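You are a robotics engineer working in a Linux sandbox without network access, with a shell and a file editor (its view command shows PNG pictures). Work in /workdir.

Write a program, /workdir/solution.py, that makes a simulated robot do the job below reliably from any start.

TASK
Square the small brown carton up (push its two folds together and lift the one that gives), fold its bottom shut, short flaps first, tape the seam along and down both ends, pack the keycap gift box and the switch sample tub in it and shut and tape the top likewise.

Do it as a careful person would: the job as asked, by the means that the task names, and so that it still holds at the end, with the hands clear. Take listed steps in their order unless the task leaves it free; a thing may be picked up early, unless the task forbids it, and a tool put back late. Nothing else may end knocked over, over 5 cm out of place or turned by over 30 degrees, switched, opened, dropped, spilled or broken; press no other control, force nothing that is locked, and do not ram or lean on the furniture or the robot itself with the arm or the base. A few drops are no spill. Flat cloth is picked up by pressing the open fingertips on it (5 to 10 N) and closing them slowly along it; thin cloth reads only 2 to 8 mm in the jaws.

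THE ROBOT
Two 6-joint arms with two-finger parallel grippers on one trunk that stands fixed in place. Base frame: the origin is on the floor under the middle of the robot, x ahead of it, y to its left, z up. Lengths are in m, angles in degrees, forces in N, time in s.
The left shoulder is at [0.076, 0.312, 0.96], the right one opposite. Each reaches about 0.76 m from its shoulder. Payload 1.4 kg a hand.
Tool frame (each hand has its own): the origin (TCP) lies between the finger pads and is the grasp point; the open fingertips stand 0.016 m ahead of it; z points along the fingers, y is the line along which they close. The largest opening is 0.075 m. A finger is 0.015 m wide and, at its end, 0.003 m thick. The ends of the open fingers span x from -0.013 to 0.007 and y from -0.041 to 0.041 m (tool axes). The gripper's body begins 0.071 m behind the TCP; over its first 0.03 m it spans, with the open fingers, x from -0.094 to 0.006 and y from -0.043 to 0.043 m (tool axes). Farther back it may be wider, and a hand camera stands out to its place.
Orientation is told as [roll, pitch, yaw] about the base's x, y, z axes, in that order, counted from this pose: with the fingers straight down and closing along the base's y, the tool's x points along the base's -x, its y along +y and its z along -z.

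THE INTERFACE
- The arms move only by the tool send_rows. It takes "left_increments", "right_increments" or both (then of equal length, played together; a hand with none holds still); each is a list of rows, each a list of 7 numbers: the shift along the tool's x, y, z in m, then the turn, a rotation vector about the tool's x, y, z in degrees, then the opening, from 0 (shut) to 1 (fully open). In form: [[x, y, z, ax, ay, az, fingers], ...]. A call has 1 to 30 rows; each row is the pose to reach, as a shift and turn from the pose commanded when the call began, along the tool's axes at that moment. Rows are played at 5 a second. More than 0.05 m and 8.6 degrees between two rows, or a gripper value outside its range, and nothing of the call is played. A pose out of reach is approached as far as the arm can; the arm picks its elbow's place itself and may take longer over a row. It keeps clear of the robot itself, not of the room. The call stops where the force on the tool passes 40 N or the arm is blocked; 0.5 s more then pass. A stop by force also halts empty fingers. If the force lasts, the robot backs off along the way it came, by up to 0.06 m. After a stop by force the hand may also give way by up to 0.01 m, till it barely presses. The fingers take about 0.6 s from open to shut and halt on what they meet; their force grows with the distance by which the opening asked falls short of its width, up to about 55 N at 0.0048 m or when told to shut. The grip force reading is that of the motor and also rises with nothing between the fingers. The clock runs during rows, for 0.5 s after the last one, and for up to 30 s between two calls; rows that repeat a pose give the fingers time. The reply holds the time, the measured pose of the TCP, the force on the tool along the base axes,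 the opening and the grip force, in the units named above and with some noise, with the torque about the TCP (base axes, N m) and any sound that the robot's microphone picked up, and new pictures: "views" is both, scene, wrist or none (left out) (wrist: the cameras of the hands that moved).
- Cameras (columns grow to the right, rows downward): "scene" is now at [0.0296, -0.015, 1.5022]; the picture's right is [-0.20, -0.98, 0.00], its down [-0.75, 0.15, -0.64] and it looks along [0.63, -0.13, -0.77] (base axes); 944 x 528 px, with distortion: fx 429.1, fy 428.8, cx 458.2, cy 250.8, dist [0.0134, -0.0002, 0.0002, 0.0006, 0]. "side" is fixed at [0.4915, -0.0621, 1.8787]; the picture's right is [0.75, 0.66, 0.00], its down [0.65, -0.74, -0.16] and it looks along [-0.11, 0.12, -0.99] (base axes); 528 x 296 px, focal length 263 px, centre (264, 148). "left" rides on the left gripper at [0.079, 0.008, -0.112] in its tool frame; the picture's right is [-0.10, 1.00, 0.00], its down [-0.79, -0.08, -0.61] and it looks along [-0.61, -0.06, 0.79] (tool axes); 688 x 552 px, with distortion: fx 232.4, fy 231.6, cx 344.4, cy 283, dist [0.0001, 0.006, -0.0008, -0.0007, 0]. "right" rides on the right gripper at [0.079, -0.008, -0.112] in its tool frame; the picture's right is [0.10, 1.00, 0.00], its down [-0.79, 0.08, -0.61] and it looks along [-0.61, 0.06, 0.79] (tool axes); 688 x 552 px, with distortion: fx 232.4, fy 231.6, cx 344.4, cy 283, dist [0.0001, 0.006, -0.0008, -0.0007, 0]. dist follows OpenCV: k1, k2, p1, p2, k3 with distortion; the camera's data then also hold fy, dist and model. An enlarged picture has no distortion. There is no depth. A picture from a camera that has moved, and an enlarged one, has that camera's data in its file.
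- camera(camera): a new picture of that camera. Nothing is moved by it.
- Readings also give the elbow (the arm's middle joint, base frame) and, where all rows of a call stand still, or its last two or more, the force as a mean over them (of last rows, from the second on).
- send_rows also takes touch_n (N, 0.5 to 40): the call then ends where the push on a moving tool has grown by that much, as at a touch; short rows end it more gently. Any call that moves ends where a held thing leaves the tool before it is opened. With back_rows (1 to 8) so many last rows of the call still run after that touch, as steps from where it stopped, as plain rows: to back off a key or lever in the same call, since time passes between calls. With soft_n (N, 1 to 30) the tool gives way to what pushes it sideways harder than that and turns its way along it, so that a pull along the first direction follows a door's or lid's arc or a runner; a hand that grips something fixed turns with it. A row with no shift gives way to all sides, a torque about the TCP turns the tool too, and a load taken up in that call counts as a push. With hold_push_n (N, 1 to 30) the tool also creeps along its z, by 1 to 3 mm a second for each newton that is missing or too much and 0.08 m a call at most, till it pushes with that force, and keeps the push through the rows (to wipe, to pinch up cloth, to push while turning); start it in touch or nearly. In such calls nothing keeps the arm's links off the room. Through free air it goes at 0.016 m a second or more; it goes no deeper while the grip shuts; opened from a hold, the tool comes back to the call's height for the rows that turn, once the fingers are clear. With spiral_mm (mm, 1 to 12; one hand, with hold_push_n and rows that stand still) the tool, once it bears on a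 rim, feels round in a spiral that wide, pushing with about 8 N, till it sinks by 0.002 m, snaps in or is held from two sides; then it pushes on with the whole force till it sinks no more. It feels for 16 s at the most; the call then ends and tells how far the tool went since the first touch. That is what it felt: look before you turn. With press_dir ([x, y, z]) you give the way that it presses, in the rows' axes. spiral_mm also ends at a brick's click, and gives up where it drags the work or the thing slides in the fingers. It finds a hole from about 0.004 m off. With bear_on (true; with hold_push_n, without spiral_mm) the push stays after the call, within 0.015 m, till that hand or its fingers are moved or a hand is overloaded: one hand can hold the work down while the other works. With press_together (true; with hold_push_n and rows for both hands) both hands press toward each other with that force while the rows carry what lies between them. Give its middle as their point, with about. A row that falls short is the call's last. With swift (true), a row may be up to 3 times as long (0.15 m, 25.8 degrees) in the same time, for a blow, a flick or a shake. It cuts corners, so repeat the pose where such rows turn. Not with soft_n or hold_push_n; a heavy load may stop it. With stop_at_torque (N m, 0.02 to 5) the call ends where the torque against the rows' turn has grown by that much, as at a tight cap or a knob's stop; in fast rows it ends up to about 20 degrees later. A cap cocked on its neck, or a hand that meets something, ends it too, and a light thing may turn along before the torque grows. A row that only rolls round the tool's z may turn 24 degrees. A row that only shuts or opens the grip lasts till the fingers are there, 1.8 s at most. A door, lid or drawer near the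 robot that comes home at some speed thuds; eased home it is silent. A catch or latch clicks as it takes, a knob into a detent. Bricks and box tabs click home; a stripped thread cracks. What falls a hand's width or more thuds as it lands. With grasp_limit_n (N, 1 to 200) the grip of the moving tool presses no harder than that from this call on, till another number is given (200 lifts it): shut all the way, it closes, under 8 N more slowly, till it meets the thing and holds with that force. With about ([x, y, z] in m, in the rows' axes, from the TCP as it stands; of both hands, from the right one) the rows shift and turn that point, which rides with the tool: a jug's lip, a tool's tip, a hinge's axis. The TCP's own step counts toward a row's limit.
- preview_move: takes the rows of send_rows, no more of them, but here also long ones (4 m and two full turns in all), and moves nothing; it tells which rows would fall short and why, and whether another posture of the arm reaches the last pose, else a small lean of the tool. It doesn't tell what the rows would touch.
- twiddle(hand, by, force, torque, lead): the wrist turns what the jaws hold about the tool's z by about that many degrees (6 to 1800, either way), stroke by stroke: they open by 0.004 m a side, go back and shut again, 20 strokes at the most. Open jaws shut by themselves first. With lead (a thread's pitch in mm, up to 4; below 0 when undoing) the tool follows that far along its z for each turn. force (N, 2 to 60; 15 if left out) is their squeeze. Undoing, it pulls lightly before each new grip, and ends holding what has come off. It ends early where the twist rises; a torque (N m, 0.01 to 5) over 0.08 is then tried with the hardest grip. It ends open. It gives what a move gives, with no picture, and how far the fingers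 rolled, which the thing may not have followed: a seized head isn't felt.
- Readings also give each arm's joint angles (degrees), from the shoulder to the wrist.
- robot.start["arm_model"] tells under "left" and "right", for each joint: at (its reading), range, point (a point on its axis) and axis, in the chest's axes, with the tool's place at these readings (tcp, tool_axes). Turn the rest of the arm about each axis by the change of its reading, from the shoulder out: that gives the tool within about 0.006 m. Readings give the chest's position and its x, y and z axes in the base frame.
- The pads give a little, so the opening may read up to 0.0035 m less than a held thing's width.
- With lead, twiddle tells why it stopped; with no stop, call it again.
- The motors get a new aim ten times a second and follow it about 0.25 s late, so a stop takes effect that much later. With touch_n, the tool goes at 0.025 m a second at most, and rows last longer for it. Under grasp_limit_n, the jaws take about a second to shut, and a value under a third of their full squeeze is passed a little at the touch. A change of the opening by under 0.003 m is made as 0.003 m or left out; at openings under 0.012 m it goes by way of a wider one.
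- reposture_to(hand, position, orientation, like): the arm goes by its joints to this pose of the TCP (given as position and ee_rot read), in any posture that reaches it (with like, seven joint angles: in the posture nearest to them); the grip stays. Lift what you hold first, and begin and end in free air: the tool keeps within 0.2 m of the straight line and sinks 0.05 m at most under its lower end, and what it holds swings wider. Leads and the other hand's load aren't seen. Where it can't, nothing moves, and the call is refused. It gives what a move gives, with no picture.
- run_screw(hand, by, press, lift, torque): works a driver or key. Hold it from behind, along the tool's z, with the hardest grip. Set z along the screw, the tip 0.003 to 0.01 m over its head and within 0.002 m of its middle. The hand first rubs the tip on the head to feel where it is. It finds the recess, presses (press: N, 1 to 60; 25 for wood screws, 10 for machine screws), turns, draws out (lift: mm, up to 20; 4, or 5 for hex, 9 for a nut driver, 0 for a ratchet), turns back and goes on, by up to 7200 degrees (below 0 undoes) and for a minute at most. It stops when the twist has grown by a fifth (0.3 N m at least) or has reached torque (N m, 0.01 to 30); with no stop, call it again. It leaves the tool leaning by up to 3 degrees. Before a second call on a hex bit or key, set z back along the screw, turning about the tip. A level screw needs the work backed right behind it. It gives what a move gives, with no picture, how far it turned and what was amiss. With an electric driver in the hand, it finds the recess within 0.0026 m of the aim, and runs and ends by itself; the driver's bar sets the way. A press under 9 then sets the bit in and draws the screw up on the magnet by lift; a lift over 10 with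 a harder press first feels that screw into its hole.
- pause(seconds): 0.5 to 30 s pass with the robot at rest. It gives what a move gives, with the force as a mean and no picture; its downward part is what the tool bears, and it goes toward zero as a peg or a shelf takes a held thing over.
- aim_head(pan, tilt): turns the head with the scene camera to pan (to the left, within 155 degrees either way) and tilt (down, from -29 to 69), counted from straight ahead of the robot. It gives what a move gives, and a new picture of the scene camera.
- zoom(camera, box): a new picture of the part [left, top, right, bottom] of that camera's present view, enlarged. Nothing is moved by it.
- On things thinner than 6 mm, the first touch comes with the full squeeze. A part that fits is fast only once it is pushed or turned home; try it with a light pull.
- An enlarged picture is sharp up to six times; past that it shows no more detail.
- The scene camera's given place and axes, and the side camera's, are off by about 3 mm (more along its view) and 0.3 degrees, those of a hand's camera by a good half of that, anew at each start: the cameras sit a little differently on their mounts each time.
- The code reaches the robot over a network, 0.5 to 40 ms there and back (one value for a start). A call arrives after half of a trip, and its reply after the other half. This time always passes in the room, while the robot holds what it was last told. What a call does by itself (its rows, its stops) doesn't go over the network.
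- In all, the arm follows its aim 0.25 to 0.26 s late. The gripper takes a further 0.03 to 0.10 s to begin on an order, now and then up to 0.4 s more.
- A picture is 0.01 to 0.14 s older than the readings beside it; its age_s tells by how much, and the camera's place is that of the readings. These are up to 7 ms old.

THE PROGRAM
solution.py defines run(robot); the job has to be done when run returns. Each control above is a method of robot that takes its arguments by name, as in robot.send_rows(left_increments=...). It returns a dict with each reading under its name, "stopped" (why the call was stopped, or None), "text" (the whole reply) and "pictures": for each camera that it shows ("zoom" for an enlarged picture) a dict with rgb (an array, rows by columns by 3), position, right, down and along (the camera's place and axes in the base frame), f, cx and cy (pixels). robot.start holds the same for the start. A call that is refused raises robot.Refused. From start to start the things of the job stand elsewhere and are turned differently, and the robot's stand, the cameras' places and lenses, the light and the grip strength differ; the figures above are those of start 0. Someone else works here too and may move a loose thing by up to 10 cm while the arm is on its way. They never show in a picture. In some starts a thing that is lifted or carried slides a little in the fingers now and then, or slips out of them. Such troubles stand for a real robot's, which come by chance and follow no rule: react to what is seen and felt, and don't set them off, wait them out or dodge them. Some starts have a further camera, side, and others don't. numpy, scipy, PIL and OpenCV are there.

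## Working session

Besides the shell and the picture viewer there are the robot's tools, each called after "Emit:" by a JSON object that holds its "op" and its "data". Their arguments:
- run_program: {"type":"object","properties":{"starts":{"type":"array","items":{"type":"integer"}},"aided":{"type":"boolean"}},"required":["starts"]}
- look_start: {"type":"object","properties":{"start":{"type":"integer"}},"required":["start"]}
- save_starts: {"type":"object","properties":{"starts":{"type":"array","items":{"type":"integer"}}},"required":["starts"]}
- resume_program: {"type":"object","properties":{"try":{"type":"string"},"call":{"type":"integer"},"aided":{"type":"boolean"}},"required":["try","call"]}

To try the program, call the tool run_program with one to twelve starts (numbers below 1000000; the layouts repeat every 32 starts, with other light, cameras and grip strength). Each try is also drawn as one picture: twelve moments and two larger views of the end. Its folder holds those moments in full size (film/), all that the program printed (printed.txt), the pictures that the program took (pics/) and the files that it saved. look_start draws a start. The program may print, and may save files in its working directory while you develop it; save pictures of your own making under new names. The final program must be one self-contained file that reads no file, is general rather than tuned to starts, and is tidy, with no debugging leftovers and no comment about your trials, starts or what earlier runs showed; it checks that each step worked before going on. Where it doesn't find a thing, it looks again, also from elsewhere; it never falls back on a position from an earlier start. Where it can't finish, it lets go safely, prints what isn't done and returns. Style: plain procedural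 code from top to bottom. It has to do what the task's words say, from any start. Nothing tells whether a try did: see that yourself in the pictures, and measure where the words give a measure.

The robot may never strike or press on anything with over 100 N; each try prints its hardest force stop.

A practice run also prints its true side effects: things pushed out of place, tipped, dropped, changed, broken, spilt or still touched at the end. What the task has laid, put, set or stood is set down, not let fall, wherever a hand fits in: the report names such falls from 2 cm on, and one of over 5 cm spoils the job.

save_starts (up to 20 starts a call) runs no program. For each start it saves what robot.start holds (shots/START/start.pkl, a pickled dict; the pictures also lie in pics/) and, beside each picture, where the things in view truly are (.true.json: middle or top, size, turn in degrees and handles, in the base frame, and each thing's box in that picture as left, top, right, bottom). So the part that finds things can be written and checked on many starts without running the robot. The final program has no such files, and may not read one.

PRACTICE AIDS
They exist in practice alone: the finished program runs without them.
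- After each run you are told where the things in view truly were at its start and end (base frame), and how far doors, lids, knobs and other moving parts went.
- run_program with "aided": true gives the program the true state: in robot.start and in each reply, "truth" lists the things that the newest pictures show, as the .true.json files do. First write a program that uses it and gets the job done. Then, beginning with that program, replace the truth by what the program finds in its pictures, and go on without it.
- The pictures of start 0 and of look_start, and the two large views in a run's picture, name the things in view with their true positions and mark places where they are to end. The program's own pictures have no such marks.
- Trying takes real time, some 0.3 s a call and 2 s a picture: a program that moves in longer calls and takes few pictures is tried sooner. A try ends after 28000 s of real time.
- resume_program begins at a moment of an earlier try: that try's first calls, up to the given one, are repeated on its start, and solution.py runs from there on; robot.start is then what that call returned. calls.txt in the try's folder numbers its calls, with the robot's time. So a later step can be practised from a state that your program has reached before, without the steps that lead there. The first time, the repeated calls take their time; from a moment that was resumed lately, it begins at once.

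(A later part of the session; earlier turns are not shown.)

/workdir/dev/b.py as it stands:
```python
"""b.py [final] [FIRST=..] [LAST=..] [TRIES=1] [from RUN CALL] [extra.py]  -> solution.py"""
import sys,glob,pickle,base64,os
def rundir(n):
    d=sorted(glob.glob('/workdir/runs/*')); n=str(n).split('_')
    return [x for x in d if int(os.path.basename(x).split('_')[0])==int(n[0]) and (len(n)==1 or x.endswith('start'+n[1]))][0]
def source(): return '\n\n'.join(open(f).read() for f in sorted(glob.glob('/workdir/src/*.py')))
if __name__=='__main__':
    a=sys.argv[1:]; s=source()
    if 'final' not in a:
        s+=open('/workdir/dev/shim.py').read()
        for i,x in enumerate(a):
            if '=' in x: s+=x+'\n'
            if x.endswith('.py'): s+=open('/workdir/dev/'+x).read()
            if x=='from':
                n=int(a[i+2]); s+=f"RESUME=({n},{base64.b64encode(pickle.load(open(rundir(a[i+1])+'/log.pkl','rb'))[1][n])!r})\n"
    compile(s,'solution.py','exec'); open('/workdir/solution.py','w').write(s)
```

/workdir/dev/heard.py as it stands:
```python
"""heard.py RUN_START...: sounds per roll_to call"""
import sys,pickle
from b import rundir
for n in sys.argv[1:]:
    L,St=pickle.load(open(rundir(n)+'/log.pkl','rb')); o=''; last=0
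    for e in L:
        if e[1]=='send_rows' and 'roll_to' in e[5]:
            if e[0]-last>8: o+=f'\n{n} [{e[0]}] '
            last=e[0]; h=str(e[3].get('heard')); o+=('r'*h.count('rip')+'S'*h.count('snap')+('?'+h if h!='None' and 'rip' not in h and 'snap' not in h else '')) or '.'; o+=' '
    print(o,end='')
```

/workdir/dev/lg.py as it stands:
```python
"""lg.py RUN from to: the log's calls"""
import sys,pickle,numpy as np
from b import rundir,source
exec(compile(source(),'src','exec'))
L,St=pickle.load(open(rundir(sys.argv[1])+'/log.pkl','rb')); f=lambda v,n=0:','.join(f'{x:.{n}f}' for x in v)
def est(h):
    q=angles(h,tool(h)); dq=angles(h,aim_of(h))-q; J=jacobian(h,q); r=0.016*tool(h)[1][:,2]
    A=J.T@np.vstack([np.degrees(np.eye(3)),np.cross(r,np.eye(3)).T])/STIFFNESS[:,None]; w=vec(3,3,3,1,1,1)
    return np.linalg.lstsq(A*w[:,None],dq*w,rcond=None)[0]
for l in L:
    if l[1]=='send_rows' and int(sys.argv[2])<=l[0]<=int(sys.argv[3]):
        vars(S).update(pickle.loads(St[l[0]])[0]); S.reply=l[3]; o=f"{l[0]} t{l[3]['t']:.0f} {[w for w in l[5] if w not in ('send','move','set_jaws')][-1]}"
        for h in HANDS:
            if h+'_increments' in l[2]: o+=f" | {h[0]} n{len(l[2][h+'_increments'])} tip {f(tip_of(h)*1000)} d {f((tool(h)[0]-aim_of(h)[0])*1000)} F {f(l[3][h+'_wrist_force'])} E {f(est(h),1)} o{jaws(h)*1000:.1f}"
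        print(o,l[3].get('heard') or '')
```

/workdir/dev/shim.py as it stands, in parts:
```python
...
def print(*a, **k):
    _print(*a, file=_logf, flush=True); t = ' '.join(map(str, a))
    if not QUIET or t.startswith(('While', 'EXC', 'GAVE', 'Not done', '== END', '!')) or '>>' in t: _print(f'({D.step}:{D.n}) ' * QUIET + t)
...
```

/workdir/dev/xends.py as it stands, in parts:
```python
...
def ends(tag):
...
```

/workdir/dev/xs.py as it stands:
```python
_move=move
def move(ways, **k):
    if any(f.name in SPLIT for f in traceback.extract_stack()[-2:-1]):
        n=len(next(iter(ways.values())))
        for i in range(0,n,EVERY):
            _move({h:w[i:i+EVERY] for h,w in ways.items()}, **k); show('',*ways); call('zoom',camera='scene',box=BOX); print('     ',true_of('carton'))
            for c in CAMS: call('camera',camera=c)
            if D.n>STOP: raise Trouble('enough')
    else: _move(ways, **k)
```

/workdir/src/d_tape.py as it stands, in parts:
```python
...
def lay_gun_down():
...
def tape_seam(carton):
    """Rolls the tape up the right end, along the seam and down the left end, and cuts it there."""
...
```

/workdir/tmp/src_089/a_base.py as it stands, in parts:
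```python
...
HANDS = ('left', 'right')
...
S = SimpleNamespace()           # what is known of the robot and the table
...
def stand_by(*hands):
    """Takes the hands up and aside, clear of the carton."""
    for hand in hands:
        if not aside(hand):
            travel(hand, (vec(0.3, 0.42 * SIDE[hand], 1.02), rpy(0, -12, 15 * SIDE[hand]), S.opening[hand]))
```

```bash
cd /workdir; sed -n '1,/^def stand_up/p' src/c_steps.py
```

```text
# ---------------------------------------------------------------- looking round

ITEMS = ('gift box', 'tub')


def survey():
    """Finds the table's edge and the four things, and learns from the flat carton how far off each arm is."""
    park(*HANDS)
    S.head = call('aim_head', pan=-10, tilt=58)['pictures']['scene']
    before = scene_picture(vec(0.42, -0.17, TABLE), 0.62)
    S.edge = table_edge(before)
    flat = dict(shear=2, lying=True, sealed=False, far=0, left=0, near=0, right=0)
    searches = {'carton': (SimpleNamespace(x=0.45, y=-0.17, yaw=0, **flat), (0.17, 0.25), 36),
                'gift box': (SimpleNamespace(x=0.48, y=0.12, yaw=0), (0.25, 0.28), 88),
                'tub': (SimpleNamespace(x=0.48, y=0.12, yaw=0), (0.25, 0.28), 0),
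                'gun': (SimpleNamespace(x=0.53, y=-0.5, yaw=5), (0.18, 0.2), 32)}
    picture = studied(before)
    S.things = {name: fit(picture, name, *search) for name, search in searches.items()}
    for name, thing in S.things.items():
        if not plain_to_see(name, thing):
            find(name)
    views = {hand: [] for hand in HANDS}
    for hand in HANDS:
        for pose in viewpoints(hand):
            travel(hand, pose)
            views[hand].append(wrist_picture(hand))
        park(hand)
    carton = S.things['carton']
    check(apart(carton, find('carton')) < 0.005, 'the carton has been moved')
    for hand in HANDS:
        S.error[hand] = np.zeros(14)
        check(solve_error(hand, views[hand], before) > 0.35, f"the {hand} camera's pictures do not match the scene camera's")


def work_place():
    """Where the carton stands while its short flaps are folded and while it is packed."""
    far = np.interp(S.edge, [0.28, 0.38], [0, 1])
    return dict(x=np.clip(0.41, S.edge + 0.08, S.edge + 0.175), y=-0.02 + 0.05 * far, yaw=10 + 10 * far)


def taping_place():
    """The seam runs aslant there, so that the tape gun passes between the leaflet stands, the robot and the left arm."""
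    far = np.interp(S.edge, [0.235, 0.335], [0, 1])
    return dict(x=np.clip(0.44, S.edge + 0.095, S.edge + 0.178), y=-0.16 + 0.05 * far, yaw=38 + 14 * far)


def clearance(hand, pose, but=()):
    arm = balls(hand, pose, laden=False)
    return min(gap_to_block(arm, *block) for block in blocks(but))


def shut_on(hand, what, force, least, most):
    set_jaws(hand, 0, grasp_limit_n=force)
    S.least[hand] = least
    check(least < jaws(hand) < most, f'the {hand} hand has no hold of {what}')


def holds(hand):
    return S.held[hand] is not None and jaws(hand) > S.least[hand]


def take_along(hand, name, points):
    """Notes that the hand now carries a thing, given by balls round it."""
    p, R, _ = aim_of(hand)
    S.held[hand], S.load[hand] = name, [(*(R.T @ (ball[:3] - p)), ball[3]) for ball in points]


def release(hand, opening):
    S.held[hand], S.load[hand] = None, []
    set_jaws(hand, opening)


def lower(hand, most):
    """Lowers the hand till what it holds stands firm, which shows in the hand staying behind."""
    start, lags = aim_of(hand), []
    for drop in np.arange(0.005, most, 0.005):
        move({hand: [shifted(start, -drop * UP)]})
        lags.append(tool(hand)[0][2] - aim_of(hand)[0][2])
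        if len(lags) > 1 and lags[-1] - lags[-2] > 0.002 and lags[-1] > 0.005:
            move({hand: [shifted(start, (lags[-1] - drop - 0.001) * UP)]})
            return
    raise Trouble('nothing bears what is being set down')


def corners_of(name):
    middle, yaw, half = block_of(name)
    return [np.r_[middle + rz(yaw) @ (half * (2 * np.array(signs) - 1)), 0] for signs in np.ndindex(2, 2, 2)]


# ---------------------------------------------------------------- the gift box and the tub

def item_grip(name, thing, turn, lean=0, tilt=0):
    R = rz(thing.yaw + turn) @ ry(lean) @ rx(tilt) @ FINGERS_DOWN
    return at(thing, TABLE + SIZE[name][2] - 0.012 + 0.035 * abs(sin(tilt))), R, 1


def best_grip(name, thing, leans, tilts):
    """The most upright grip from above that the left hand can reach: its worth, turn, lean and tilt."""
    options = [(turn, lean, tilt) for turn in range(0, 360, 15 if name == 'tub' else 180) for lean in leans for tilt in tilts]
    worth = []
    for option in options:
        grip = item_grip(name, thing, *option)
        poses = grip, raised('left', grip, 0.06)
        spare = margin('left', *poses)
        room = min(clearance('left', pose, but=[name]) for pose in poses) if spare > 3 else 0
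        worth.append(min(spare, 12) - 0.2 * abs(option[1]) - 0.6 * abs(option[2]) - 100 * (room < 0.004))
    return max(worth), *options[np.argmax(worth)]


def pick_up(name, leans, tilts):
    """Takes an item with the left hand, which closes in on it by its own camera; gives the lean of the grip."""
    aimed = False
    for _ in range(6):
        thing = S.things[name]
        worth, *style = best_grip(name, thing, leans, tilts)
        check(worth > -50, f'the {name} is out of reach')
        travel('left', raised('left', item_grip(name, thing, *style), 0.06 if aimed else 0.08))
        seen = sighting(name, 'left') or find(name)
        S.things[name] = changed(seen, yaw=thing.yaw + wrap(seen.yaw - thing.yaw, 180))
        there = apart(seen, thing) < 0.01 and abs(S.things[name].yaw - thing.yaw) < 6
        if there and aimed:
            break
        aimed = there
    else:
        raise Trouble(f'the {name} does not stay in its place')
    grip = item_grip(name, S.things[name], *style)
    move({'left': [raised('left', grip, 0.045), grip]}, step=0.015, touch_n=20)
    shut_on('left', f'the {name}', 10, 0.045, 0.058)
    take_along('left', name, corners_of(name))
    S.taken_at = shifted(grip, opening=0)
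    move({'left': [raised('left', S.taken_at, 0.055)]}, step=0.015)
    check(holds('left'), f'the {name} has slipped out')
    return style[1]


def put_down(name, place):
    travel('left', raised('left', place, 0.055), but=[name])
    move({'left': [shifted(place, 0.012 * UP)]}, step=0.015)
    move({'left': [place]}, step=0.005)
    release('left', 1)
    move({'left': [raised('left', shifted(place, opening=1), 0.06)]})


def squaring_place():
    return dict(x=max(0.43, S.edge + 0.09), y=max(-0.16, S.things['gun'].y + 0.31), yaw=0)


def right_side(name):
    return min(corner[1] for corner in corners_of(name))


def handy(name):
    return right_side(name) > max(0.205, squaring_place()['y'] + 0.33) and best_grip(name, S.things[name], (0,), (0,))[0] > 8


def set_aside(name):
    """Moves an item to the best place that the hand can reach in the way that it has taken it."""
    find(name)
    lean = pick_up(name, range(-55, 11, 5), (0,) if name == 'tub' else range(-24, 25, 6))
    neighbours = [block_of(neighbour) for neighbour in S.things if neighbour != name]
    spots = [SimpleNamespace(x=x, y=y, yaw=0) for y in np.arange(0.265, 0.05, -0.025)
             for x in np.arange(S.edge + SIZE[name][0] / 2, min(0.565, S.edge + 0.25), 0.005)]

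    def worth(spot):
        body = np.array([(spot.x + k * (SIZE[name][0] - 0.05) / 2, spot.y, TABLE + 0.02, 0.027) for k in (-1, 0, 1)])
        gap = min(0.035, *(gap_to_block(body, *block) for block in neighbours))
        return 10 * gap - 2 * (gap < 0.008) + (spot.y > 0.23) - abs(spot.x - max(0.34, S.edge + 0.06) - 0.12 * (name == 'tub')) + spot.y

    spot = next((spot for spot in sorted(spots, key=worth, reverse=True) if best_grip(name, spot, (lean,), (0,))[0] > -50), None)
    check(spot, f'there is no place for the {name}')
    put_down(name, shifted(item_grip(name, spot, *best_grip(name, spot, (lean,), (0,))[1:]), opening=0))
    S.things[name] = spot
    S.things[name] = sighting(name, 'left') or find(name)
    check(apart(S.things[name], spot) < 0.03, f'the {name} is not where it was set down')


def make_room():
    """Sets the gift box and the tub aside, where they are out of the way and easy to take."""
    for name in 2 * sorted(ITEMS, key=lambda name: -S.things[name].y):
        S.things[name] = sighting(name) or S.things[name]
        if not handy(name):
            set_aside(name)
            stand_by('left')
    check(min(map(right_side, ITEMS)) > 0.18, "an item is still in the carton's way")


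# ---------------------------------------------------------------- squaring the carton up

def slid_to(place, near, turn):
    """The flat or shut carton once it is near enough to a place; two fingertips on its top slide it, and it trails them a little."""
    carton = find('carton')
    if apart(carton, place) < near and abs(carton.yaw - place.yaw) < turn:
        return carton
    goal = changed(carton, x=place.x, y=place.y, yaw=place.yaw)
    top, spread = (TABLE + 0.012, vec(0, 0.12, 0)) if carton.lying else (hinge(carton, 'far')[0][2] + 0.002, vec(0.04, 0.08, 0))
    over = 1.05 if carton.lying else 1.2

    def on_top(hand, k, up=0, force=0):
        Y = rz(carton.yaw + k * (goal.yaw - carton.yaw))
        tip = (1 - k) * at(carton, top + up) + k * at(goal, top + up) + SIDE[hand] * Y @ spread
        out = heading(bearing(tip - shoulder(hand)))
        R = leaned(hand, tip, axes(0.3 * (out - SIDE[hand] * Y[:, 1]) - UP, -out), 14)
        return fingertips(hand, tip - 0.005 * R[:, 0], R, -force * UP)

    for hand in HANDS:
        travel(hand, on_top(hand, 0, 0.03))
    check_unmoved('carton')
    move({hand: [on_top(hand, 0, 0, 4)] for hand in HANDS}, step=0.006)
    move({hand: [on_top(hand, k, 0, 4) for k in np.linspace(0, over, 12)] for hand in HANDS}, step=0.008, turn=3)
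    move({hand: [on_top(hand, over, 0.04)] for hand in HANDS}, step=0.01)
    S.things['carton'] = goal
    stand_by(*HANDS)
    return find('carton')


def fold_line(carton):
    """Of a lying carton: the middle of its left lower crease, and the way along its lower wall."""
    right = -heading(carton.yaw + 90)
    return at(carton, TABLE) - (0.11 + 0.075 * cos(carton.shear)) * right, right


def rising_fold(crease, right, shear):
    """Where the right fold is when the walls have opened so far."""
    return crease + (0.22 + 0.15 * cos(shear)) * right + (BOARD + 0.15 * sin(shear)) * UP


def anchor(crease, yaw, shear, push=0, press=0):
    """The shut left fingertips on the table, as a stop for the left fold."""
    right = -heading(yaw + 90)
    R = leaned('left', crease, rpy(-np.interp(shear, [70, 105], [33, 52]), 0, yaw))
    return fingertips('left', crease - 0.007 * right, R, push * right - press * UP)


def crack_open(carton, push, height):
    """The left fingers stand against the left fold; the right ones push the right fold toward it and lift it."""
    crease, right = fold_line(carton)
    start = crease + 0.39 * right

    def stop(force):
        return anchor(crease, carton.yaw, 0, 0.9 * force, 8 + 0.4 * force)

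    def pusher(tip, force=0 * UP):
        return fingertips('right', tip, leaned('right', tip, rpy(16, 0, carton.yaw)), force)

    def lifter(shear, force, back=0):
        return pusher(rising_fold(felt, right, shear) + back * right, -force * right)

    travel('left', anchor(crease + 0.05 * UP, carton.yaw, 0))
    travel('right', pusher(start + 0.05 * UP))
    check_unmoved('carton')
    move({'left': [anchor(crease + 0.015 * UP, carton.yaw, 0)], 'right': [pusher(start + 0.015 * UP)]})
    move({'left': [anchor(crease - 0.003 * UP, carton.yaw, 0), stop(0)], 'right': [pusher(start), pusher(start, -1.5 * UP)]}, step=0.005)
    # The right fingertips feel where the table is, and where the fold is once the carton lies against the left ones.
    level = (tip_of('right')[2] - TABLE) * UP
    move({'left': [stop(4)], 'right': [pusher(crease + 0.356 * right + level + 0.003 * UP)]}, step=0.005)
    felt = crease + level + ((tip_of('right') - crease) @ right - 0.371) * right
    move({'left': [stop(0), stop(0), stop(4), stop(6), stop(push), stop(push), stop(8), stop(8)],
          'right': [lifter(0, 0, 0.01), lifter(height, 0, 0.008), lifter(height, 4), lifter(5.4, 7), lifter(5.4, push), lifter(13, push),
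                    lifter(24, 8), lifter(30, 8)]}, step=0.005)
    S.things['carton'] = sighting('carton', turn=4, shear=(2, 45)) or carton
    check(S.things['carton'].shear > 10, 'the fold did not give')
    move({'right': [lifter(shear, np.interp(shear, [30, 55], [8, 4])) for shear in range(33, 58, 3)]
          + [lifter(shear, 2, np.interp(shear, [10, 30], [0.03, 0])) for shear in range(52, 7, -4)]})
    move({'left': [anchor(crease + 0.04 * UP - 0.008 * right, carton.yaw, 0)], 'right': [shifted(aim_of('right'), 0.06 * UP + 0.02 * right)]})
    S.things['carton'] = changed(S.things['carton'], shear=16)


def fork(crease, yaw, shear, up=None, back=0, press=None):
    """The open right jaws astride the right fold."""
    right = -heading(yaw + 90)
    up = np.interp(shear, [17, 40, 60, 95, 112], [0.002, 0.006, 0.006, 0.001, 0]) if up is None else up
    press = np.interp(shear, [95, 110, 130], [0, 4, 3]) if press is None else press
    push = np.interp(shear, [15, 45, 70, 110, 130], [7, 6, 2, 1.5, 0]) * (back == 0)
    wall = max(shear, 75)
    lower = rising_fold(crease, right, shear) + BOARD * UP + (0.003 * sin(wall) + back) * right
    lower -= (0.075 * sin(15) - up) * (UP + right * cos(wall) / sin(wall))
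    tip = lower - 0.0375 * (cos(15) * right - sin(15) * UP)
    R = leaned('right', tip, rz(yaw) @ rx(15) @ ry(-np.interp(shear, [15, 80], [3, 20])) @ FINGERS_DOWN)
    return fingertips('right', tip, R, -push * right - press * UP, 1)


def open_out(carton, hold):
    """Raises the right fold and bends the walls past square, so that they spring back to it."""
    crease, right = fold_line(carton)
    shears, pushed = np.arange(carton.shear, 110, 2.4), crease - 0.003 * right
    ready = fork(crease, carton.yaw, carton.shear, back=0.015)
    travel('left', anchor(crease + 0.04 * UP - 0.008 * right, carton.yaw, carton.shear))
    travel('right', shifted(ready, 0.05 * UP))
    move({'left': [anchor(crease + up * UP, carton.yaw, carton.shear, 0, press) for up, press in ((0.01, 0), (-0.003, 0), (0, 6))],
          'right': [shifted(ready, 0.01 * UP), ready, ready]}, step=0.008)
    ways = {'left': [anchor(crease, carton.yaw, shear, np.interp(shear, [15, 45, 70], [6, 5, 2]), np.interp(shear, [45, 80], [10, 4]))
                     for shear in shears],
            'right': [fork(pushed, carton.yaw, shear) for shear in shears]}
    move({hand: ways[hand][:1] for hand in HANDS}, step=0.004)
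    send(ways)
    move({'left': [anchor(crease - 0.02 * right + 0.03 * UP, carton.yaw, 110), anchor(crease - 0.15 * right + 0.11 * UP, carton.yaw, 70)]})
    send({'right': [fork(pushed, carton.yaw, shear) for shear in range(112, 141, 2)]})
    call('pause', seconds=hold)
    send({'right': [fork(pushed, carton.yaw, shear, np.interp(shear, [90, 115], [0.008, 0])) for shear in range(138, 70, -3)]})
    move({'right': [shifted(aim_of('right'), 0.05 * UP + 0.02 * right)]})
    x, y, _ = crease + 0.11 * right
    S.things['carton'] = changed(carton, x=x, y=y, shear=88)


def square_up():
    carton = find('carton', shear=(2, 100))
    if carton.shear < 10:
        crack_open(slid_to(SimpleNamespace(**squaring_place()), 0.025, 6), 18 + 2 * S.tries, (1.1, 1.6, 0.7, 1.3)[S.tries])
        carton = find('carton', shear=(2, 60))
        check(carton.shear > 10, 'the carton fell flat again')
    if carton.shear < 87:
        open_out(carton, 6 + 8 * S.tries)
    stand_by(*HANDS)
    check(abs(find('carton', shear=(2, 110)).shear - 90) < 4.5, 'the carton is not square')


# ---------------------------------------------------------------- moving the carton by a long flap

def on_flap(crease, M, slant, opening=0):
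    """The left jaws, slanting, on a long flap; M has the flap's normal as x and the way from its crease to its edge as z."""
    z = -M @ vec(0, sin(slant), cos(slant))
    return crease + M @ vec(0, 0.0003 * slant, 0.04), axes(z, np.cross(M[:, 0], z)), opening


def stand_up():
```

```bash
cd /workdir/dev; python3 b.py "SPLIT=('push_through',)" EVERY=1 TRIES=1 FIRST=7 LAST=7 STOP=250 from 93_79 211 xs.py
```

```text
(no output)
```

Emit:
{"op": "resume_program", "data": {"try": "093_start79", "call": 211, "aided": true}}

```text
start 79: the program ran to its end; ended at 553 s after 87 calls; force stops 0; side effects: parcel gun is still touched; picture: runs/094_start79/film.png
truly, at the start (base frame, m): small brown carton middle [0.528, -0.202, 0.742], turned -98.0 degrees; keycap gift box middle [0.555, 0.028, 0.758], turned 103.0 degrees; small brown carton inside top [0.484, -0.196, 0.818], turned -98.0 degrees; switch sample tub middle [0.497, 0.143, 0.761], turned -79.0 degrees; small brown carton front bottom flap middle [0.44, -0.19, 0.742], turned to 0.0 degrees (shut 90.0, open 0.0); small brown carton left bottom flap middle [0.449, -0.156, 0.748], turned to 0.0 degrees (shut 90.0, open 0.0); small brown carton back bottom flap middle [0.42, -0.338, 0.751], turned to 0.0 degrees (shut 90.0, open 0.0); small brown carton left wall middle [0.533, -0.167, 0.748], turned to 2.0 degrees (shut 90.0, open 0.0); small brown carton back wall middle [0.508, -0.35, 0.751], turned to 178.0 degrees (shut 90.0, open 0.0); small brown carton left top flap middle [0.617, -0.179, 0.748], turned to 0.0 degrees (shut 90.0, open 0.0); small brown carton front top flap middle [0.616, -0.214, 0.742], turned to 0.0 degrees (shut 90.0, open 0.0); small brown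 carton back top flap middle [0.596, -0.363, 0.751], turned to 0.0 degrees (shut 90.0, open 0.0); folded green t-shirt middle [0.536, 0.414, 0.77], turned -89.0 degrees; folded green t-shirt middle [0.533, 0.405, 0.75], turned -91.0 degrees
truly, at the end (base frame, m): small brown carton middle [0.426, -0.173, 0.866], turned -35.0 degrees; keycap gift box middle [0.437, 0.255, 0.758], turned 180.0 degrees; small brown carton inside top [0.47, -0.11, 0.911], turned -35.0 degrees; switch sample tub middle [0.566, 0.254, 0.761], turned -19.0 degrees; teal tape gun middle [0.307, -0.007, 1.117], turned -33.0 degrees; small brown carton left bottom flap middle [0.412, -0.071, 0.912], turned to 91.8 degrees (shut 90.0, open 0.0); small brown carton back bottom flap middle [0.498, -0.082, 0.917], turned to 90.3 degrees (shut 90.0, open 0.0); small brown carton left wall middle [0.382, -0.047, 0.866], turned to 87.4 degrees (shut 90.0, open 0.0); small brown carton back wall middle [0.52, -0.051, 0.866], turned to 92.6 degrees (shut 90.0, open 0.0); small brown carton front bottom flap middle [0.448, -0.142, 0.917], turned to 90.3 degrees (shut 90.0, open 0.0); small brown carton right bottom flap middle [0.534, -0.153, 0.912], turned to 91.2 degrees (shut 90.0, open 0.0); small brown carton left top flap middle [0.382, -0.047, 0.782], turned to 0.0 degrees (shut 90.0, open 0.0); small brown carton back top flap middle [0.52, -0.051, 0.778], turned to 0.4 degrees (shut 90.0, open 0.0); small brown carton right wall middle [0.564, -0.177, 0.866], turned to 87.4 degrees (shut 90.0, open 0.0); small brown carton front top flap middle [0.426, -0.172, 0.778], turned to 1.0 degrees (shut 90.0, open 0.0)
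truly, parts that move: small brown carton front bottom flap turns from 90 (shut) to 0 (open) degrees: 0 at the start, -3.7 to 90.4 on the way, 90.3 at the end; small brown carton left bottom flap turns from 90 (shut) to 0 (open) degrees: 0 at the start, 0 to 152.2 on the way, 91.8 at the end; small brown carton back bottom flap turns from 90 (shut) to 0 (open) degrees: 0 at the start, -8.9 to 90.4 on the way, 90.3 at the end; small brown carton left wall turns from 90 (shut) to 0 (open) degrees: 2 at the start, 2 to 135 on the way, 87.4 at the end; small brown carton back wall turns from 90 (shut) to 0 (open) degrees: 178 at the start, 45 to 178 on the way, 92.6 at the end; small brown carton left top flap turns from 90 (shut) to 0 (open) degrees: 0 at the start, 0 to 0 on the way, 0 at the end; small brown carton front top flap turns from 90 (shut) to 0 (open) degrees: 0 at the start, -0.3 to 10.1 on the way, 1 at the end; small brown carton back top flap turns from 90 (shut) to 0 (open) degrees: 0 at the start, -4.5 to 1.8 on the way, 0.4 at the end
=92 rbf=91 ftf=2 Kw=93 lw=87 rw=87
[230]  l tip=486,-51,952 d=15,6,8 F=7,2,8 o=0.0
[230]  r tip=461,-139,955 d=-6,-1,4 F=-5,-3,5 o=0.0
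       T 474,-112,866 y54 t90 Kbf=37 fbf=44 lbf=92 rbf=91 Ktf=-2 ftf=3 Kw=93 lw=87 rw=87
[232]  l tip=486,-52,948 d=17,6,8 F=-1,6,5 o=0.0
[232]  r tip=462,-138,950 d=-5,0,3 F=-7,-2,5 o=0.0
       T 472,-114,866 y54 t90 Kbf=38 fbf=51 lbf=92 rbf=91 Ktf=-3 ftf=5 Kw=93 lw=87 rw=87
[234]  l tip=484,-55,943 d=19,7,8 F=-2,8,4 o=0.0
[234]  r tip=462,-138,944 d=-5,-1,3 F=1,-2,5 o=0.0
       T 470,-118,866 y54 t90 Kbf=41 fbf=58 lbf=92 rbf=91 Ktf=-4 ftf=8 Kw=93 lw=87 rw=87
[236]  l tip=484,-57,942 d=18,6,11 F=-0,6,7 o=0.0
[236]  r tip=462,-137,940 d=-4,-1,3 F=2,-1,6 o=0.0
       T 468,-120,866 y54 t90 Kbf=42 fbf=63 lbf=92 rbf=91 Ktf=-4 ftf=10 Kw=93 lw=87 rw=87
[238]  l tip=481,-60,938 d=19,6,11 F=6,2,11 o=0.0
[238]  r tip=463,-136,934 d=-5,-2,3 F=-4,-3,4 o=0.0
       T 468,-120,866 y54 t90 Kbf=52 fbf=69 lbf=92 rbf=91 Ktf=-4 ftf=10 Kw=93 lw=87 rw=87
[240]  l tip=480,-61,935 d=17,4,13 F=0,5,9 o=0.0
[240]  r tip=464,-135,930 d=-3,-1,4 F=-1,-0,6 o=0.0
       T 468,-120,866 y54 t90 Kbf=57 fbf=73 lbf=92 rbf=91 Ktf=-4 ftf=10 Kw=93 lw=87 rw=87
[242]  l tip=480,-63,933 d=18,4,12 F=2,5,9 o=0.0
[242]  r tip=465,-133,927 d=-4,-2,3 F=-7,-4,2 o=0.0
       T 468,-120,866 y54 t90 Kbf=62 fbf=76 lbf=92 rbf=91 Ktf=-4 ftf=10 Kw=93 lw=87 rw=87
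[244]  l tip=478,-64,928 d=14,1,12 F=-2,7,9 o=0.0
[244]  r tip=465,-133,923 d=-2,0,3 F=0,-2,5 o=0.0
       T 468,-120,866 y54 t90 Kbf=73 fbf=81 lbf=92 rbf=91 Ktf=-4 ftf=10 Kw=93 lw=87 rw=87
[246]  l tip=478,-64,923 d=12,-2,12 F=-4,6,8 o=0.0
[246]  r tip=466,-132,918 d=1,2,4 F=3,-0,6 o=0.0
       T 469,-119,866 y54 t90 Kbf=83 fbf=86 lbf=92 rbf=91 Ktf=-4 ftf=10 Kw=93 lw=87 rw=87
[251] carton 471,-104 y54 f42 n42 v1.00 e.57 c.76 T 473,-113,866 y54 t90 Kbf=40 fbf=43 lbf=92 rbf=91 ftf=2 Kw=93 lw=87 rw=87
[253] carton 469,-102 y55 v.57 e.54 c.79 T 473,-113,866 y54 t90 Kbf=40 fbf=43 lbf=92 rbf=91 ftf=2 Kw=93 lw=87 rw=87
[256] carton 471,-101 y54 v.64 e.54 c.76 T 473,-112,866 y54 t90 Kbf=90 fbf=90 lbf=92 rbf=91 Kw=93 lw=87 rw=87
[257] gun 480,-536 y28 v1.00 e.78 c.90 T 484,-552,769 y29
[259] w gun 488,-546 y34 v.49 e.87 c.40 T 484,-552,769 y29
[261] w gun 485,-544 y28 v.45 e.91 c.39 T 484,-552,769 y29
[282] carton 468,-109 y53 v.95 e.50 c.74 T 470,-117,866 y54 t90 Kbf=90 fbf=90 lbf=92 rbf=91 Ktf=-4 ftf=5 Kw=93 lw=87 rw=87
EXC Trouble('no tape was laid on the second end') ['shut_and_tape:1552', 'tape_seam:1533', 'check:38']
```

```bash
cd /workdir/dev; python3 track.py 94_79 2>&1 | tail -45; cat track.py; cat xg.py
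```

```text
94_79 7  70,6r 90,6r 106,6r 111,7 123,0 118,-3 111,1 116,-20r 118,-55 118,-60 118,-68 139,-81
"""track.py RUN_START...: estimated roller x,z (mm) in the second half of each taping"""
import sys,pickle,numpy as np
from b import rundir,source
exec(compile(source(),'src','exec'))
for n in sys.argv[1:]:
    L,St=pickle.load(open(rundir(n)+'/log.pkl','rb')); o={}
    for l in L:
        if l[1]=='send_rows' and 'roll_to' in l[5]:
            d,step,_=pickle.loads(St[l[0]]); vars(S).update(d); S.reply=l[3]; c=S.things['carton']
            p,R=tool('right'); x,y,z=1000*rz(c.yaw+90).T@(p+R@GUN_HAND.T@(ROLLER-GUN_GRIP)-at(c,hinge(c,'far')[0][2]+0.002)); h=str(l[3].get('heard'))
            if x>60 or o.get(step): o[step]=o.get(step,'')+f" {x:.0f},{z:.0f}"+'r'*h.count('rip')+'S'*h.count('snap')
    for k,v in o.items(): print(n,k,v)
_move = move
def move(ways, **k):
    _move(ways, **k)
    f = traceback.extract_stack()[-2]
    if f.name != 'roll_to': return
    h = str(S.reply.get('heard')); c = S.things['carton']; p, R = tool('right'); Q = rz(c.yaw + 90); top = at(c, hinge(c, 'far')[0][2] + 0.002)
    G = R @ GUN_HAND.T; roller = p + G @ (ROLLER - GUN_GRIP)
    if D.n < PEEK: return
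    call('camera', camera='scene'); g, t = D.known[LONG['gun']], D.known[LONG['carton']]
    Y = rz(t['yaw'] + 90); Y = Y if Y[:, 0] @ heading(c.yaw) > 0 else Y @ rz(180)
    s = -1 if c.sealed else 1; mid = np.array(t['centre']) + s * 0.0768 * Y[:, 0] - 0.0033 * Y[:, 1]; mid[2] = top[2]; Qt = Y @ rz(90)
    ce, ha = np.array(g['centre']), np.array(g['handles'][0]); a = unit(vec(0.094, 0.017, 0)); u0, u1 = G @ a, unit(ce - ha)
    Gt = turn_by(np.degrees(np.cross(u0, u1))) @ G; rt = ce + Gt @ ROLLER
    f = lambda v: ','.join(f'{x*1000:.0f}' for x in v)
    print(f"! [{D.n}] read {f(Q.T @ (roller - top))} true {f(Qt.T @ (rt - mid))} lean {np.degrees(np.arcsin((Qt.T @ Gt)[1, 0])):.1f} t{g['tilt']} y{g['yaw']:.0f} carton {f(mid[:2])} y{bearing(Y[:, 0]):.0f}", 'r' * h.count('rip') + 'S' * h.count('snap'), '' if g['n'] == D.n else 'stale')
PEEK = 0
def BODY():
    tape_seam(S.things['carton'])
```

```bash
cd /workdir/dev; python3 track.py 93_88 93_57 93_58 93_59 93_60 93_62 93_63 89_47; python3 lg.py 94_79 262 298 | cut -c1-200; python3 heard.py 94_79
```

```text
93_88 7  67,9r 87,9r 104,8r 110,8 121,-0 119,-5r 114,-4 115,-29r 115,-48r 114,-55S 117,-56 139,-64
93_88 14  72,9r 93,9r 108,9r 118,8 127,1 124,-3 120,-2r 120,-29r 120,-47r 120,-55rSS 122,-55 144,-59
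93_57 7  72,11r 95,9r 111,9r 113,11 125,2 124,-3 120,-4r 120,-28r 121,-46r 120,-55S 121,-54 144,-59
93_57 14  74,10r 96,9r 113,9r 117,10 130,1 128,-4 122,-5r 123,-28r 123,-47r 123,-57rSS 125,-56 147,-59
93_58 7  67,8r 86,8r 106,8r 107,9 120,1 118,-5 116,-5r 116,-30r 116,-48r 116,-57S 115,-56 137,-61
93_58 14  72,8r 93,7r 112,7r 111,7 111,9 124,1 125,-7 118,-7r 119,-30r 120,-49r 120,-57rS 121,-58S 144,-60
93_59 7  70,10r 90,9r 108,9r 111,11 124,1 122,-5 118,-6r 118,-28r 119,-49r 118,-57S 117,-56 140,-60
93_59 14  71,9r 92,9r 108,9r 109,11 126,-0 123,-5 120,-6r 120,-28r 120,-48r 120,-57rSS 122,-56 143,-58
93_60 7  68,8r 88,8r 102,8r 107,9 124,0 119,-3 119,-5 116,-7r 117,-30r 117,-49r 117,-57S 115,-56 137,-62
93_60 14  72,6r 90,6r 106,7r 112,8 126,0 123,-3 124,-7 121,-6r 122,-34r 122,-50r 121,-58rSS 124,-57 143,-62
93_62 7  69,9r 89,9r 106,9r 107,11 119,3 121,-7 118,-9r 119,-31r 119,-49r 116,-60S 117,-58 137,-59
93_62 14  70,9rr 91,9r 106,9r 109,10 114,9 122,3 120,-0 124,-8r 119,-12 120,-32r 120,-49r 121,-60rS 122,-60S 137,-58
93_63 7  70,10r 92,10r 106,10r 110,12 126,1 121,-3 117,-2r 118,-29r 119,-47r 118,-56S 119,-55 140,-60
93_63 14  73,10r 93,9r 108,10r 112,12 130,1 125,-2 125,-4 123,-6r 123,-29r 123,-47r 123,-55rSS 124,-55 145,-58
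89_47 7  70,9r 93,9r 106,9r 116,6 123,-1 123,-5 119,-6 120,-29 121,-47 121,-58 121,-67 114,-75 115,-71 123,-68 122,-64 149,-89S -138,22 -136,-53 -121,-59 -120,-22r -125,-11r -118,17 -101,12 -93,10r -47,10rr -3,11r 45,10rrr 74,9r 92,9r 107,9r 112,11 127,-1 123,-5 120,-5r 121,-29r 121,-48r 121,-56 121,-55S 141,-62
262 t487 grip_gun | r n4 tip 453,-571,755 d -1,-1,1 F -0,1,1 E 1.3,0.5,-1.8 o45.0 
263 t488 shut_on | r n1 tip 455,-573,755 d 1,-3,1 F -1,1,2 E 0.5,0.6,-1.0 o21.9 
265 t490 take_gun | r n7 tip 454,-571,834 d -8,-3,-10 F 1,-0,-5 E 0.8,1.1,4.1 o21.9 
266 t497 travel | r n30 tip 599,-168,1164 d -4,-1,-16 F -4,0,-8 E 0.6,0.3,3.4 o21.9 
267 t498 travel | r n4 tip 597,-173,1138 d -6,-1,-13 F 2,0,-2 E 1.6,1.0,2.5 o21.9 
269 t499 roll_to | r n3 tip 602,-183,1127 d -5,-1,-14 F 5,-1,-1 E 0.8,0.5,3.0 o21.9 
270 t502 roll_to | r n14 tip 610,-189,1050 d -5,-1,-13 F -0,-1,-2 E 0.7,0.3,2.9 o21.9 
271 t504 roll_to | r n8 tip 602,-186,1045 d 26,-19,-2 F 2,-3,-5 E -7.1,3.1,2.3 o21.9 rip
272 t506 roll_to | r n7 tip 600,-183,1079 d 23,-18,-5 F 0,-3,-6 E -6.0,3.8,2.5 o21.9 rip
273 t508 roll_to | r n6 tip 607,-183,1092 d 3,-7,-11 F -0,-1,-5 E -1.2,1.1,2.9 o21.9 
274 t510 roll_to | r n5 tip 603,-182,1118 d -4,-3,-11 F -6,0,-7 E 1.2,1.3,2.6 o21.9 
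275 t511 roll_to | r n4 tip 584,-171,1112 d -5,-2,-14 F 8,-2,-1 E 0.9,0.6,3.0 o21.9 
276 t512 roll_to | r n5 tip 576,-164,1108 d 1,-0,1 F 5,-1,4 E -0.0,-0.1,-0.3 o21.9 rip
277 t515 roll_to | r n9 tip 537,-135,1109 d 1,-0,2 F 5,-0,4 E -0.1,0.3,-0.3 o21.9 rip
278 t517 roll_to | r n8 tip 503,-110,1108 d 1,-1,2 F 2,0,2 E 0.2,0.2,-0.6 o21.9 rip
279 t520 tape_seam | l n12 tip 396,-46,955 d 1,0,-0 F 2,-2,1 E -0.2,0.3,0.6 o22.2 
280 t523 travel | l n11 tip 449,-12,945 d 0,1,1 F 0,-0,1 E -0.1,-1.1,-0.8 o0.0 
281 t525 tape_seam | l n9 tip 443,-10,916 d -2,-19,38 F 0,2,21 E 0.8,-1.5,-14.0 o0.0 rip
284 t529 roll_to | r n16 tip 426,-65,1109 d 4,1,7 F 2,0,2 E -0.4,0.3,-0.9 o21.9 rip, rip
285 t533 roll_to | r n16 tip 355,-12,1092 d 5,-1,8 F 1,-1,2 E -1.3,-0.0,-0.8 o21.9 rip
286 t536 roll_to | r n10 tip 310,21,1070 d 3,-4,4 F 2,-1,2 E 0.8,2.1,-1.2 o21.9 rip
287 t537 roll_to | r n4 tip 293,34,1066 d 3,-4,2 F -1,-1,3 E 1.1,1.9,-0.8 o21.9 rip
288 t538 roll_to | r n3 tip 291,38,1069 d -2,-1,-12 F -1,-4,-7 E 1.1,0.4,2.6 o21.9 
289 t539 roll_to | r n3 tip 280,43,1062 d -2,-0,-12 F 1,0,-2 E 0.4,-0.6,3.3 o21.9 
290 t540 roll_to | r n2 tip 280,41,1056 d -3,2,-11 F 0,0,-2 E -1.2,-2.1,3.4 o21.9 
291 t541 roll_to | r n3 tip 284,36,1059 d -8,13,-6 F -5,4,-2 E 3.8,-2.9,1.5 o21.9 
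292 t543 roll_to | r n5 tip 284,42,1040 d -8,17,2 F -4,3,-3 E 3.3,-4.1,-0.3 o21.9 rip
293 t544 roll_to | r n5 tip 279,35,1005 d -10,15,-8 F -3,3,-3 E 4.3,-3.8,2.5 o21.9 
294 t545 roll_to | r n1 tip 281,37,1000 d -10,14,-9 F -5,5,-2 E 6.9,-2.0,1.7 o21.9 
295 t546 roll_to | r n2 tip 282,38,993 d -10,13,-9 F -5,2,-2 E 8.1,-1.3,1.4 o21.9 
296 t548 roll_to | r n6 tip 273,50,987 d -2,-2,-12 F 0,-1,-4 E -2.8,-2.3,4.3 o21.9 
297 t550 tape_seam | r n11 tip 295,30,1139 d -3,-2,-15 F -1,-2,-8 E 1.2,-0.0,2.7 o21.9 snap
298 t553 tape_seam | l n10 tip 449,-12,968 d 1,1,-1 F -3,-0,-1 E -0.2,-0.3,0.3 o0.0 

94_79 [269] . . r r . . . r r r rr r r r . . . . r . . . . 
```

```bash
cd /workdir/dev; python3 b.py QUIET=1 TRIES=1 FIRST=8 LAST=7 from 94_79 265 xg.py PEEK=276
```

```text
(no output)
```

Emit:
{"op": "resume_program", "data": {"try": "094_start79", "call": 265, "aided": true}}

```text
start 79: the program ran to its end; ended at 554 s after 51 calls; force stops 0; side effects: parcel gun is still touched; picture: runs/095_start79/film.png
truly, at the start (base frame, m): small brown carton middle [0.528, -0.202, 0.742], turned -98.0 degrees; keycap gift box middle [0.555, 0.028, 0.758], turned 103.0 degrees; small brown carton inside top [0.484, -0.196, 0.818], turned -98.0 degrees; switch sample tub middle [0.497, 0.143, 0.761], turned -79.0 degrees; small brown carton front bottom flap middle [0.44, -0.19, 0.742], turned to 0.0 degrees (shut 90.0, open 0.0); small brown carton left bottom flap middle [0.449, -0.156, 0.748], turned to 0.0 degrees (shut 90.0, open 0.0); small brown carton back bottom flap middle [0.42, -0.338, 0.751], turned to 0.0 degrees (shut 90.0, open 0.0); small brown carton left wall middle [0.533, -0.167, 0.748], turned to 2.0 degrees (shut 90.0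, open 0.0); small brown carton back wall middle [0.508, -0.35, 0.751], turned to 178.0 degrees (shut 90.0, open 0.0); small brown carton left top flap middle [0.617, -0.179, 0.748], turned to 0.0 degrees (shut 90.0, open 0.0); small brown carton front top flap middle [0.616, -0.214, 0.742], turned to 0.0 degrees (shut 90.0, open 0.0); small brown carton back top flap middle [0.596, -0.363, 0.751], turned to 0.0 degrees (shut 90.0, open 0.0); folded green t-shirt middle [0.536, 0.414, 0.77], turned -89.0 degrees; folded green t-shirt middle [0.533, 0.405, 0.75], turned -91.0 degrees
truly, at the end (base frame, m): small brown carton middle [0.427, -0.173, 0.866], turned -35.0 degrees; keycap gift box middle [0.437, 0.255, 0.758], turned 180.0 degrees; small brown carton inside top [0.471, -0.11, 0.911], turned -35.0 degrees; switch sample tub middle [0.566, 0.254, 0.761], turned -19.0 degrees; teal tape gun middle [0.308, -0.007, 1.117], turned -33.0 degrees; small brown carton left bottom flap middle [0.412, -0.071, 0.912], turned to 91.8 degrees (shut 90.0, open 0.0); small brown carton back bottom flap middle [0.498, -0.082, 0.917], turned to 90.3 degrees (shut 90.0, open 0.0); small brown carton left wall middle [0.382, -0.048, 0.866], turned to 87.4 degrees (shut 90.0, open 0.0); small brown carton back wall middle [0.52, -0.051, 0.866], turned to 92.6 degrees (shut 90.0, open 0.0); small brown carton front bottom flap middle [0.449, -0.142, 0.917], turned to 90.3 degrees (shut 90.0, open 0.0); small brown carton right bottom flap middle [0.535, -0.153, 0.912], turned to 91.2 degrees (shut 90.0, open 0.0); small brown carton left top flap middle [0.382, -0.048, 0.782], turned to 0.0 degrees (shut 90.0, open 0.0); small brown carton back top flap middle [0.52, -0.051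, 0.778], turned to -0.2 degrees (shut 90.0, open 0.0); small brown carton right wall middle [0.566, -0.176, 0.866], turned to 87.4 degrees (shut 90.0, open 0.0); small brown carton front top flap middle [0.427, -0.173, 0.778], turned to 0.4 degrees (shut 90.0, open 0.0)
truly, parts that move: small brown carton front bottom flap turns from 90 (shut) to 0 (open) degrees: 0 at the start, 0 to 90.4 on the way, 90.3 at the end; small brown carton left bottom flap turns from 90 (shut) to 0 (open) degrees: 0 at the start, 0 to 91.9 on the way, 91.8 at the end; small brown carton back bottom flap turns from 90 (shut) to 0 (open) degrees: 0 at the start, 0 to 90.4 on the way, 90.3 at the end; small brown carton left wall turns from 90 (shut) to 0 (open) degrees: 2 at the start, 2 to 89 on the way, 87.4 at the end; small brown carton back wall turns from 90 (shut) to 0 (open) degrees: 178 at the start, 91 to 178 on the way, 92.6 at the end; small brown carton left top flap turns from 90 (shut) to 0 (open) degrees: 0 at the start, 0 to 0 on the way, 0 at the end; small brown carton front top flap turns from 90 (shut) to 0 (open) degrees: 0 at the start, -0.5 to 10.1 on the way, 0.4 at the end; small brown carton back top flap turns from 90 (shut) to 0 (open) degrees: 0 at the start, -5.4 to 1.9 on the way, -0.2 at the end
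(0:277) ! [277] read -89,10,8 true -90,9,11 lean -0.3 t91 y2 carton 473,-112 y54 r 
(0:279) ! [279] read -44,7,8 true -46,6,11 lean -0.2 t91 y-14 carton 473,-112 y54 r 
(0:281) ! [281] read 0,7,8 true 1,5,11 lean -0.3 t90 y-20 carton 473,-112 y54 r 
(0:288) ! [288] read 44,18,7 true 45,9,11 lean 0.2 t90 y-36 carton 469,-118 y54 rr 
(0:290) ! [290] read 69,17,6 true 72,8,11 lean 0.4 t90 y-36 carton 469,-118 y54 r 
(0:292) ! [292] read 89,14,5 true 91,7,12 lean 0.4 t89 y-36 carton 469,-118 y54 r 
(0:294) ! [294] read 106,14,6 true 109,7,11 lean 0.1 t89 y-36 carton 469,-118 y54 r 
(0:296) ! [296] read 110,11,7 true 115,1,11 lean -0.8 t90 y-35 carton 469,-118 y54  
(0:298) ! [298] read 122,12,1 true 127,1,5 lean -1.4 t91 y-34 carton 469,-118 y54  
(0:300) ! [300] read 117,15,-2 true 124,5,1 lean -0.6 t91 y-35 carton 469,-118 y54  
(0:302) ! [302] read 118,14,-4 true 125,3,0 lean -1.2 t92 y-34 carton 469,-118 y54  
(0:304) ! [304] read 110,17,1 true 121,7,5 lean 0.6 t91 y-35 carton 471,-118 y55  
(0:306) ! [306] read 116,9,-24 true 125,-4,-19 lean -1.4 t93 y-33 carton 471,-118 y55 r 
(0:308) ! [308] read 116,20,-55 true 126,6,-52 lean -0.3 t91 y-35 carton 471,-118 y55  
(0:310) ! [310] read 116,18,-61 true 126,6,-58 lean 0.6 t91 y-35 carton 471,-118 y55  
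(0:312) ! [312] read 117,16,-67 true 126,2,-65 lean 0.1 t91 y-35 carton 471,-118 y55  
(0:314) ! [314] read 140,8,-80 true 145,-2,-79 lean -0.6 t91 y-34 carton 471,-118 y55  
(0:316) EXC Trouble('no tape was laid on the second end') ['BODY:1863', 'tape_seam:1533', 'check:38']
```

```bash
cd /workdir/dev; cat > xe1.py <<'E'
def BODY():
    lay_gun_down(); stand_by(*HANDS); ends('x')
E
python3 b.py QUIET=1 TRIES=1 FIRST=8 LAST=7 from 94_79 298 xends.py xe1.py; python3 - <<'E'
import pickle
L,_=pickle.load(open('/workdir/runs/094_start79/log.pkl','rb'))
for l in L:
    if l[1]=='send_rows' and 284<=l[0]<=297: print(l[0], l[3]['t'], len(next(iter(l[2].values()))), l[3].get('heard'), [x for x in l[3]['text'].split('\n') if 'heard' in x])
E
```

```text
284 529.3 16 rip, rip ['heard: rip, rip']
285 533.0 16 rip ['heard: rip']
286 535.5 10 rip ['heard: rip']
287 536.9 4 rip ['heard: rip']
288 538.0 3 None []
289 539.1 3 None []
290 540.1 2 None []
291 541.2 3 None []
292 542.7 5 rip ['heard: rip']
293 544.2 5 None []
294 545.0 1 None []
295 545.9 2 None []
296 547.6 6 None []
297 550.3 11 snap ['heard: snap']
```

Emit:
{"op": "resume_program", "data": {"try": "094_start79", "call": 298, "aided": true}}

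```text
start 79: the program ran to its end; ended at 546 s after 1 calls; force stops 0; side effects: none; picture: runs/096_start79/film.png
truly, at the start (base frame, m): small brown carton middle [0.528, -0.202, 0.742], turned -98.0 degrees; keycap gift box middle [0.555, 0.028, 0.758], turned 103.0 degrees; small brown carton inside top [0.484, -0.196, 0.818], turned -98.0 degrees; switch sample tub middle [0.497, 0.143, 0.761], turned -79.0 degrees; small brown carton front bottom flap middle [0.44, -0.19, 0.742], turned to 0.0 degrees (shut 90.0, open 0.0); small brown carton left bottom flap middle [0.449, -0.156, 0.748], turned to 0.0 degrees (shut 90.0, open 0.0); small brown carton back bottom flap middle [0.42, -0.338, 0.751], turned to 0.0 degrees (shut 90.0, open 0.0); small brown carton left wall middle [0.533, -0.167, 0.748], turned to 2.0 degrees (shut 90.0, open 0.0); small brown carton back wall middle [0.508, -0.35, 0.751], turned to 178.0 degrees (shut 90.0, open 0.0); small brown carton left top flap middle [0.617, -0.179, 0.748], turned to 0.0 degrees (shut 90.0, open 0.0); small brown carton front top flap middle [0.616, -0.214, 0.742], turned to 0.0 degrees (shut 90.0, open 0.0); small brown carton back top flap middle [0.596, -0.363, 0.751], turned to 0.0 degrees (shut 90.0, open 0.0); folded green t-shirt middle [0.536, 0.414, 0.77], turned -89.0 degrees; folded green t-shirt middle [0.533, 0.405, 0.75], turned -91.0 degrees
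truly, at the end (base frame, m): small brown carton middle [0.432, -0.181, 0.866], turned -35.0 degrees; keycap gift box middle [0.437, 0.255, 0.758], turned 180.0 degrees; small brown carton inside top [0.476, -0.119, 0.911], turned -35.0 degrees; switch sample tub middle [0.566, 0.254, 0.761], turned -19.0 degrees; small brown carton back bottom flap middle [0.508, -0.085, 0.94], turned to 53.3 degrees (shut 90.0, open 0.0); small brown carton left bottom flap middle [0.418, -0.079, 0.912], turned to 91.8 degrees (shut 90.0, open 0.0); small brown carton front bottom flap middle [0.449, -0.156, 0.94], turned to 53.3 degrees (shut 90.0, open 0.0); small brown carton back wall middle [0.526, -0.06, 0.866], turned to 92.6 degrees (shut 90.0, open 0.0); small brown carton left wall middle [0.387, -0.056, 0.866], turned to 87.4 degrees (shut 90.0, open 0.0); small brown carton right bottom flap middle [0.54, -0.162, 0.912], turned to 91.2 degrees (shut 90.0, open 0.0); small brown carton right wall middle [0.57, -0.185, 0.866], turned to 87.4 degrees (shut 90.0, open 0.0); small brown carton left top flap middle [0.387, -0.056, 0.782], turned to 0.0 degrees (shut 90.0, open 0.0); small brown carton back top flap middle [0.526, -0.059, 0.778], turned to -1.1 degrees (shut 90.0, open 0.0); small brown carton front top flap middle [0.432, -0.18, 0.778], turned to 1.9 degrees (shut 90.0, open 0.0); small brown carton right top flap middle [0.57, -0.185, 0.782], turned to -0.0 degrees (shut 90.0, open 0.0); macro pad leaflet middle [0.821, -0.3, 0.873], turned 90.0 degrees
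truly, parts that move: small brown carton front bottom flap turns from 90 (shut) to 0 (open) degrees: 0 at the start, 0 to 90.4 on the way, 53.3 at the end; small brown carton left bottom flap turns from 90 (shut) to 0 (open) degrees: 0 at the start, 0 to 91.8 on the way, 91.8 at the end; small brown carton back bottom flap turns from 90 (shut) to 0 (open) degrees: 0 at the start, 0 to 90.3 on the way, 53.3 at the end; small brown carton left wall turns from 90 (shut) to 0 (open) degrees: 2 at the start, 2 to 87.4 on the way, 87.4 at the end; small brown carton back wall turns from 90 (shut) to 0 (open) degrees: 178 at the start, 92.6 to 178 on the way, 92.6 at the end; small brown carton left top flap turns from 90 (shut) to 0 (open) degrees: 0 at the start, 0 to 0 on the way, 0 at the end; small brown carton front top flap turns from 90 (shut) to 0 (open) degrees: 0 at the start, 0 to 1.9 on the way, 1.9 at the end; small brown carton back top flap turns from 90 (shut) to 0 (open) degrees: 0 at the start, -1.1 to 1.2 on the way, -1.1 at the end
(0:299) [299] >> ['right hand out of reach, approached as far as the arm can: row 1 (row 1: joint 3 at its end (1 is at the shoulder); short by 0.03 m and 4.0 degrees)']
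(0:299) EXC Trouble('the right hand fell short') ['BODY:1869', 'lay_gun_down:1457', 'travel:375', 'send:268', 'check:38']
```

```bash
cd /workdir/dev; cat > xe1.py <<'E'
def BODY():
    try: tape_seam(S.things['carton'])
    except Trouble as t: print('!', t)
    lay_gun_down(); stand_by(*HANDS); ends('x')
E
python3 b.py QUIET=1 TRIES=1 FIRST=8 LAST=7 from 94_79 265 xends.py xe1.py
```

```text
(no output)
```

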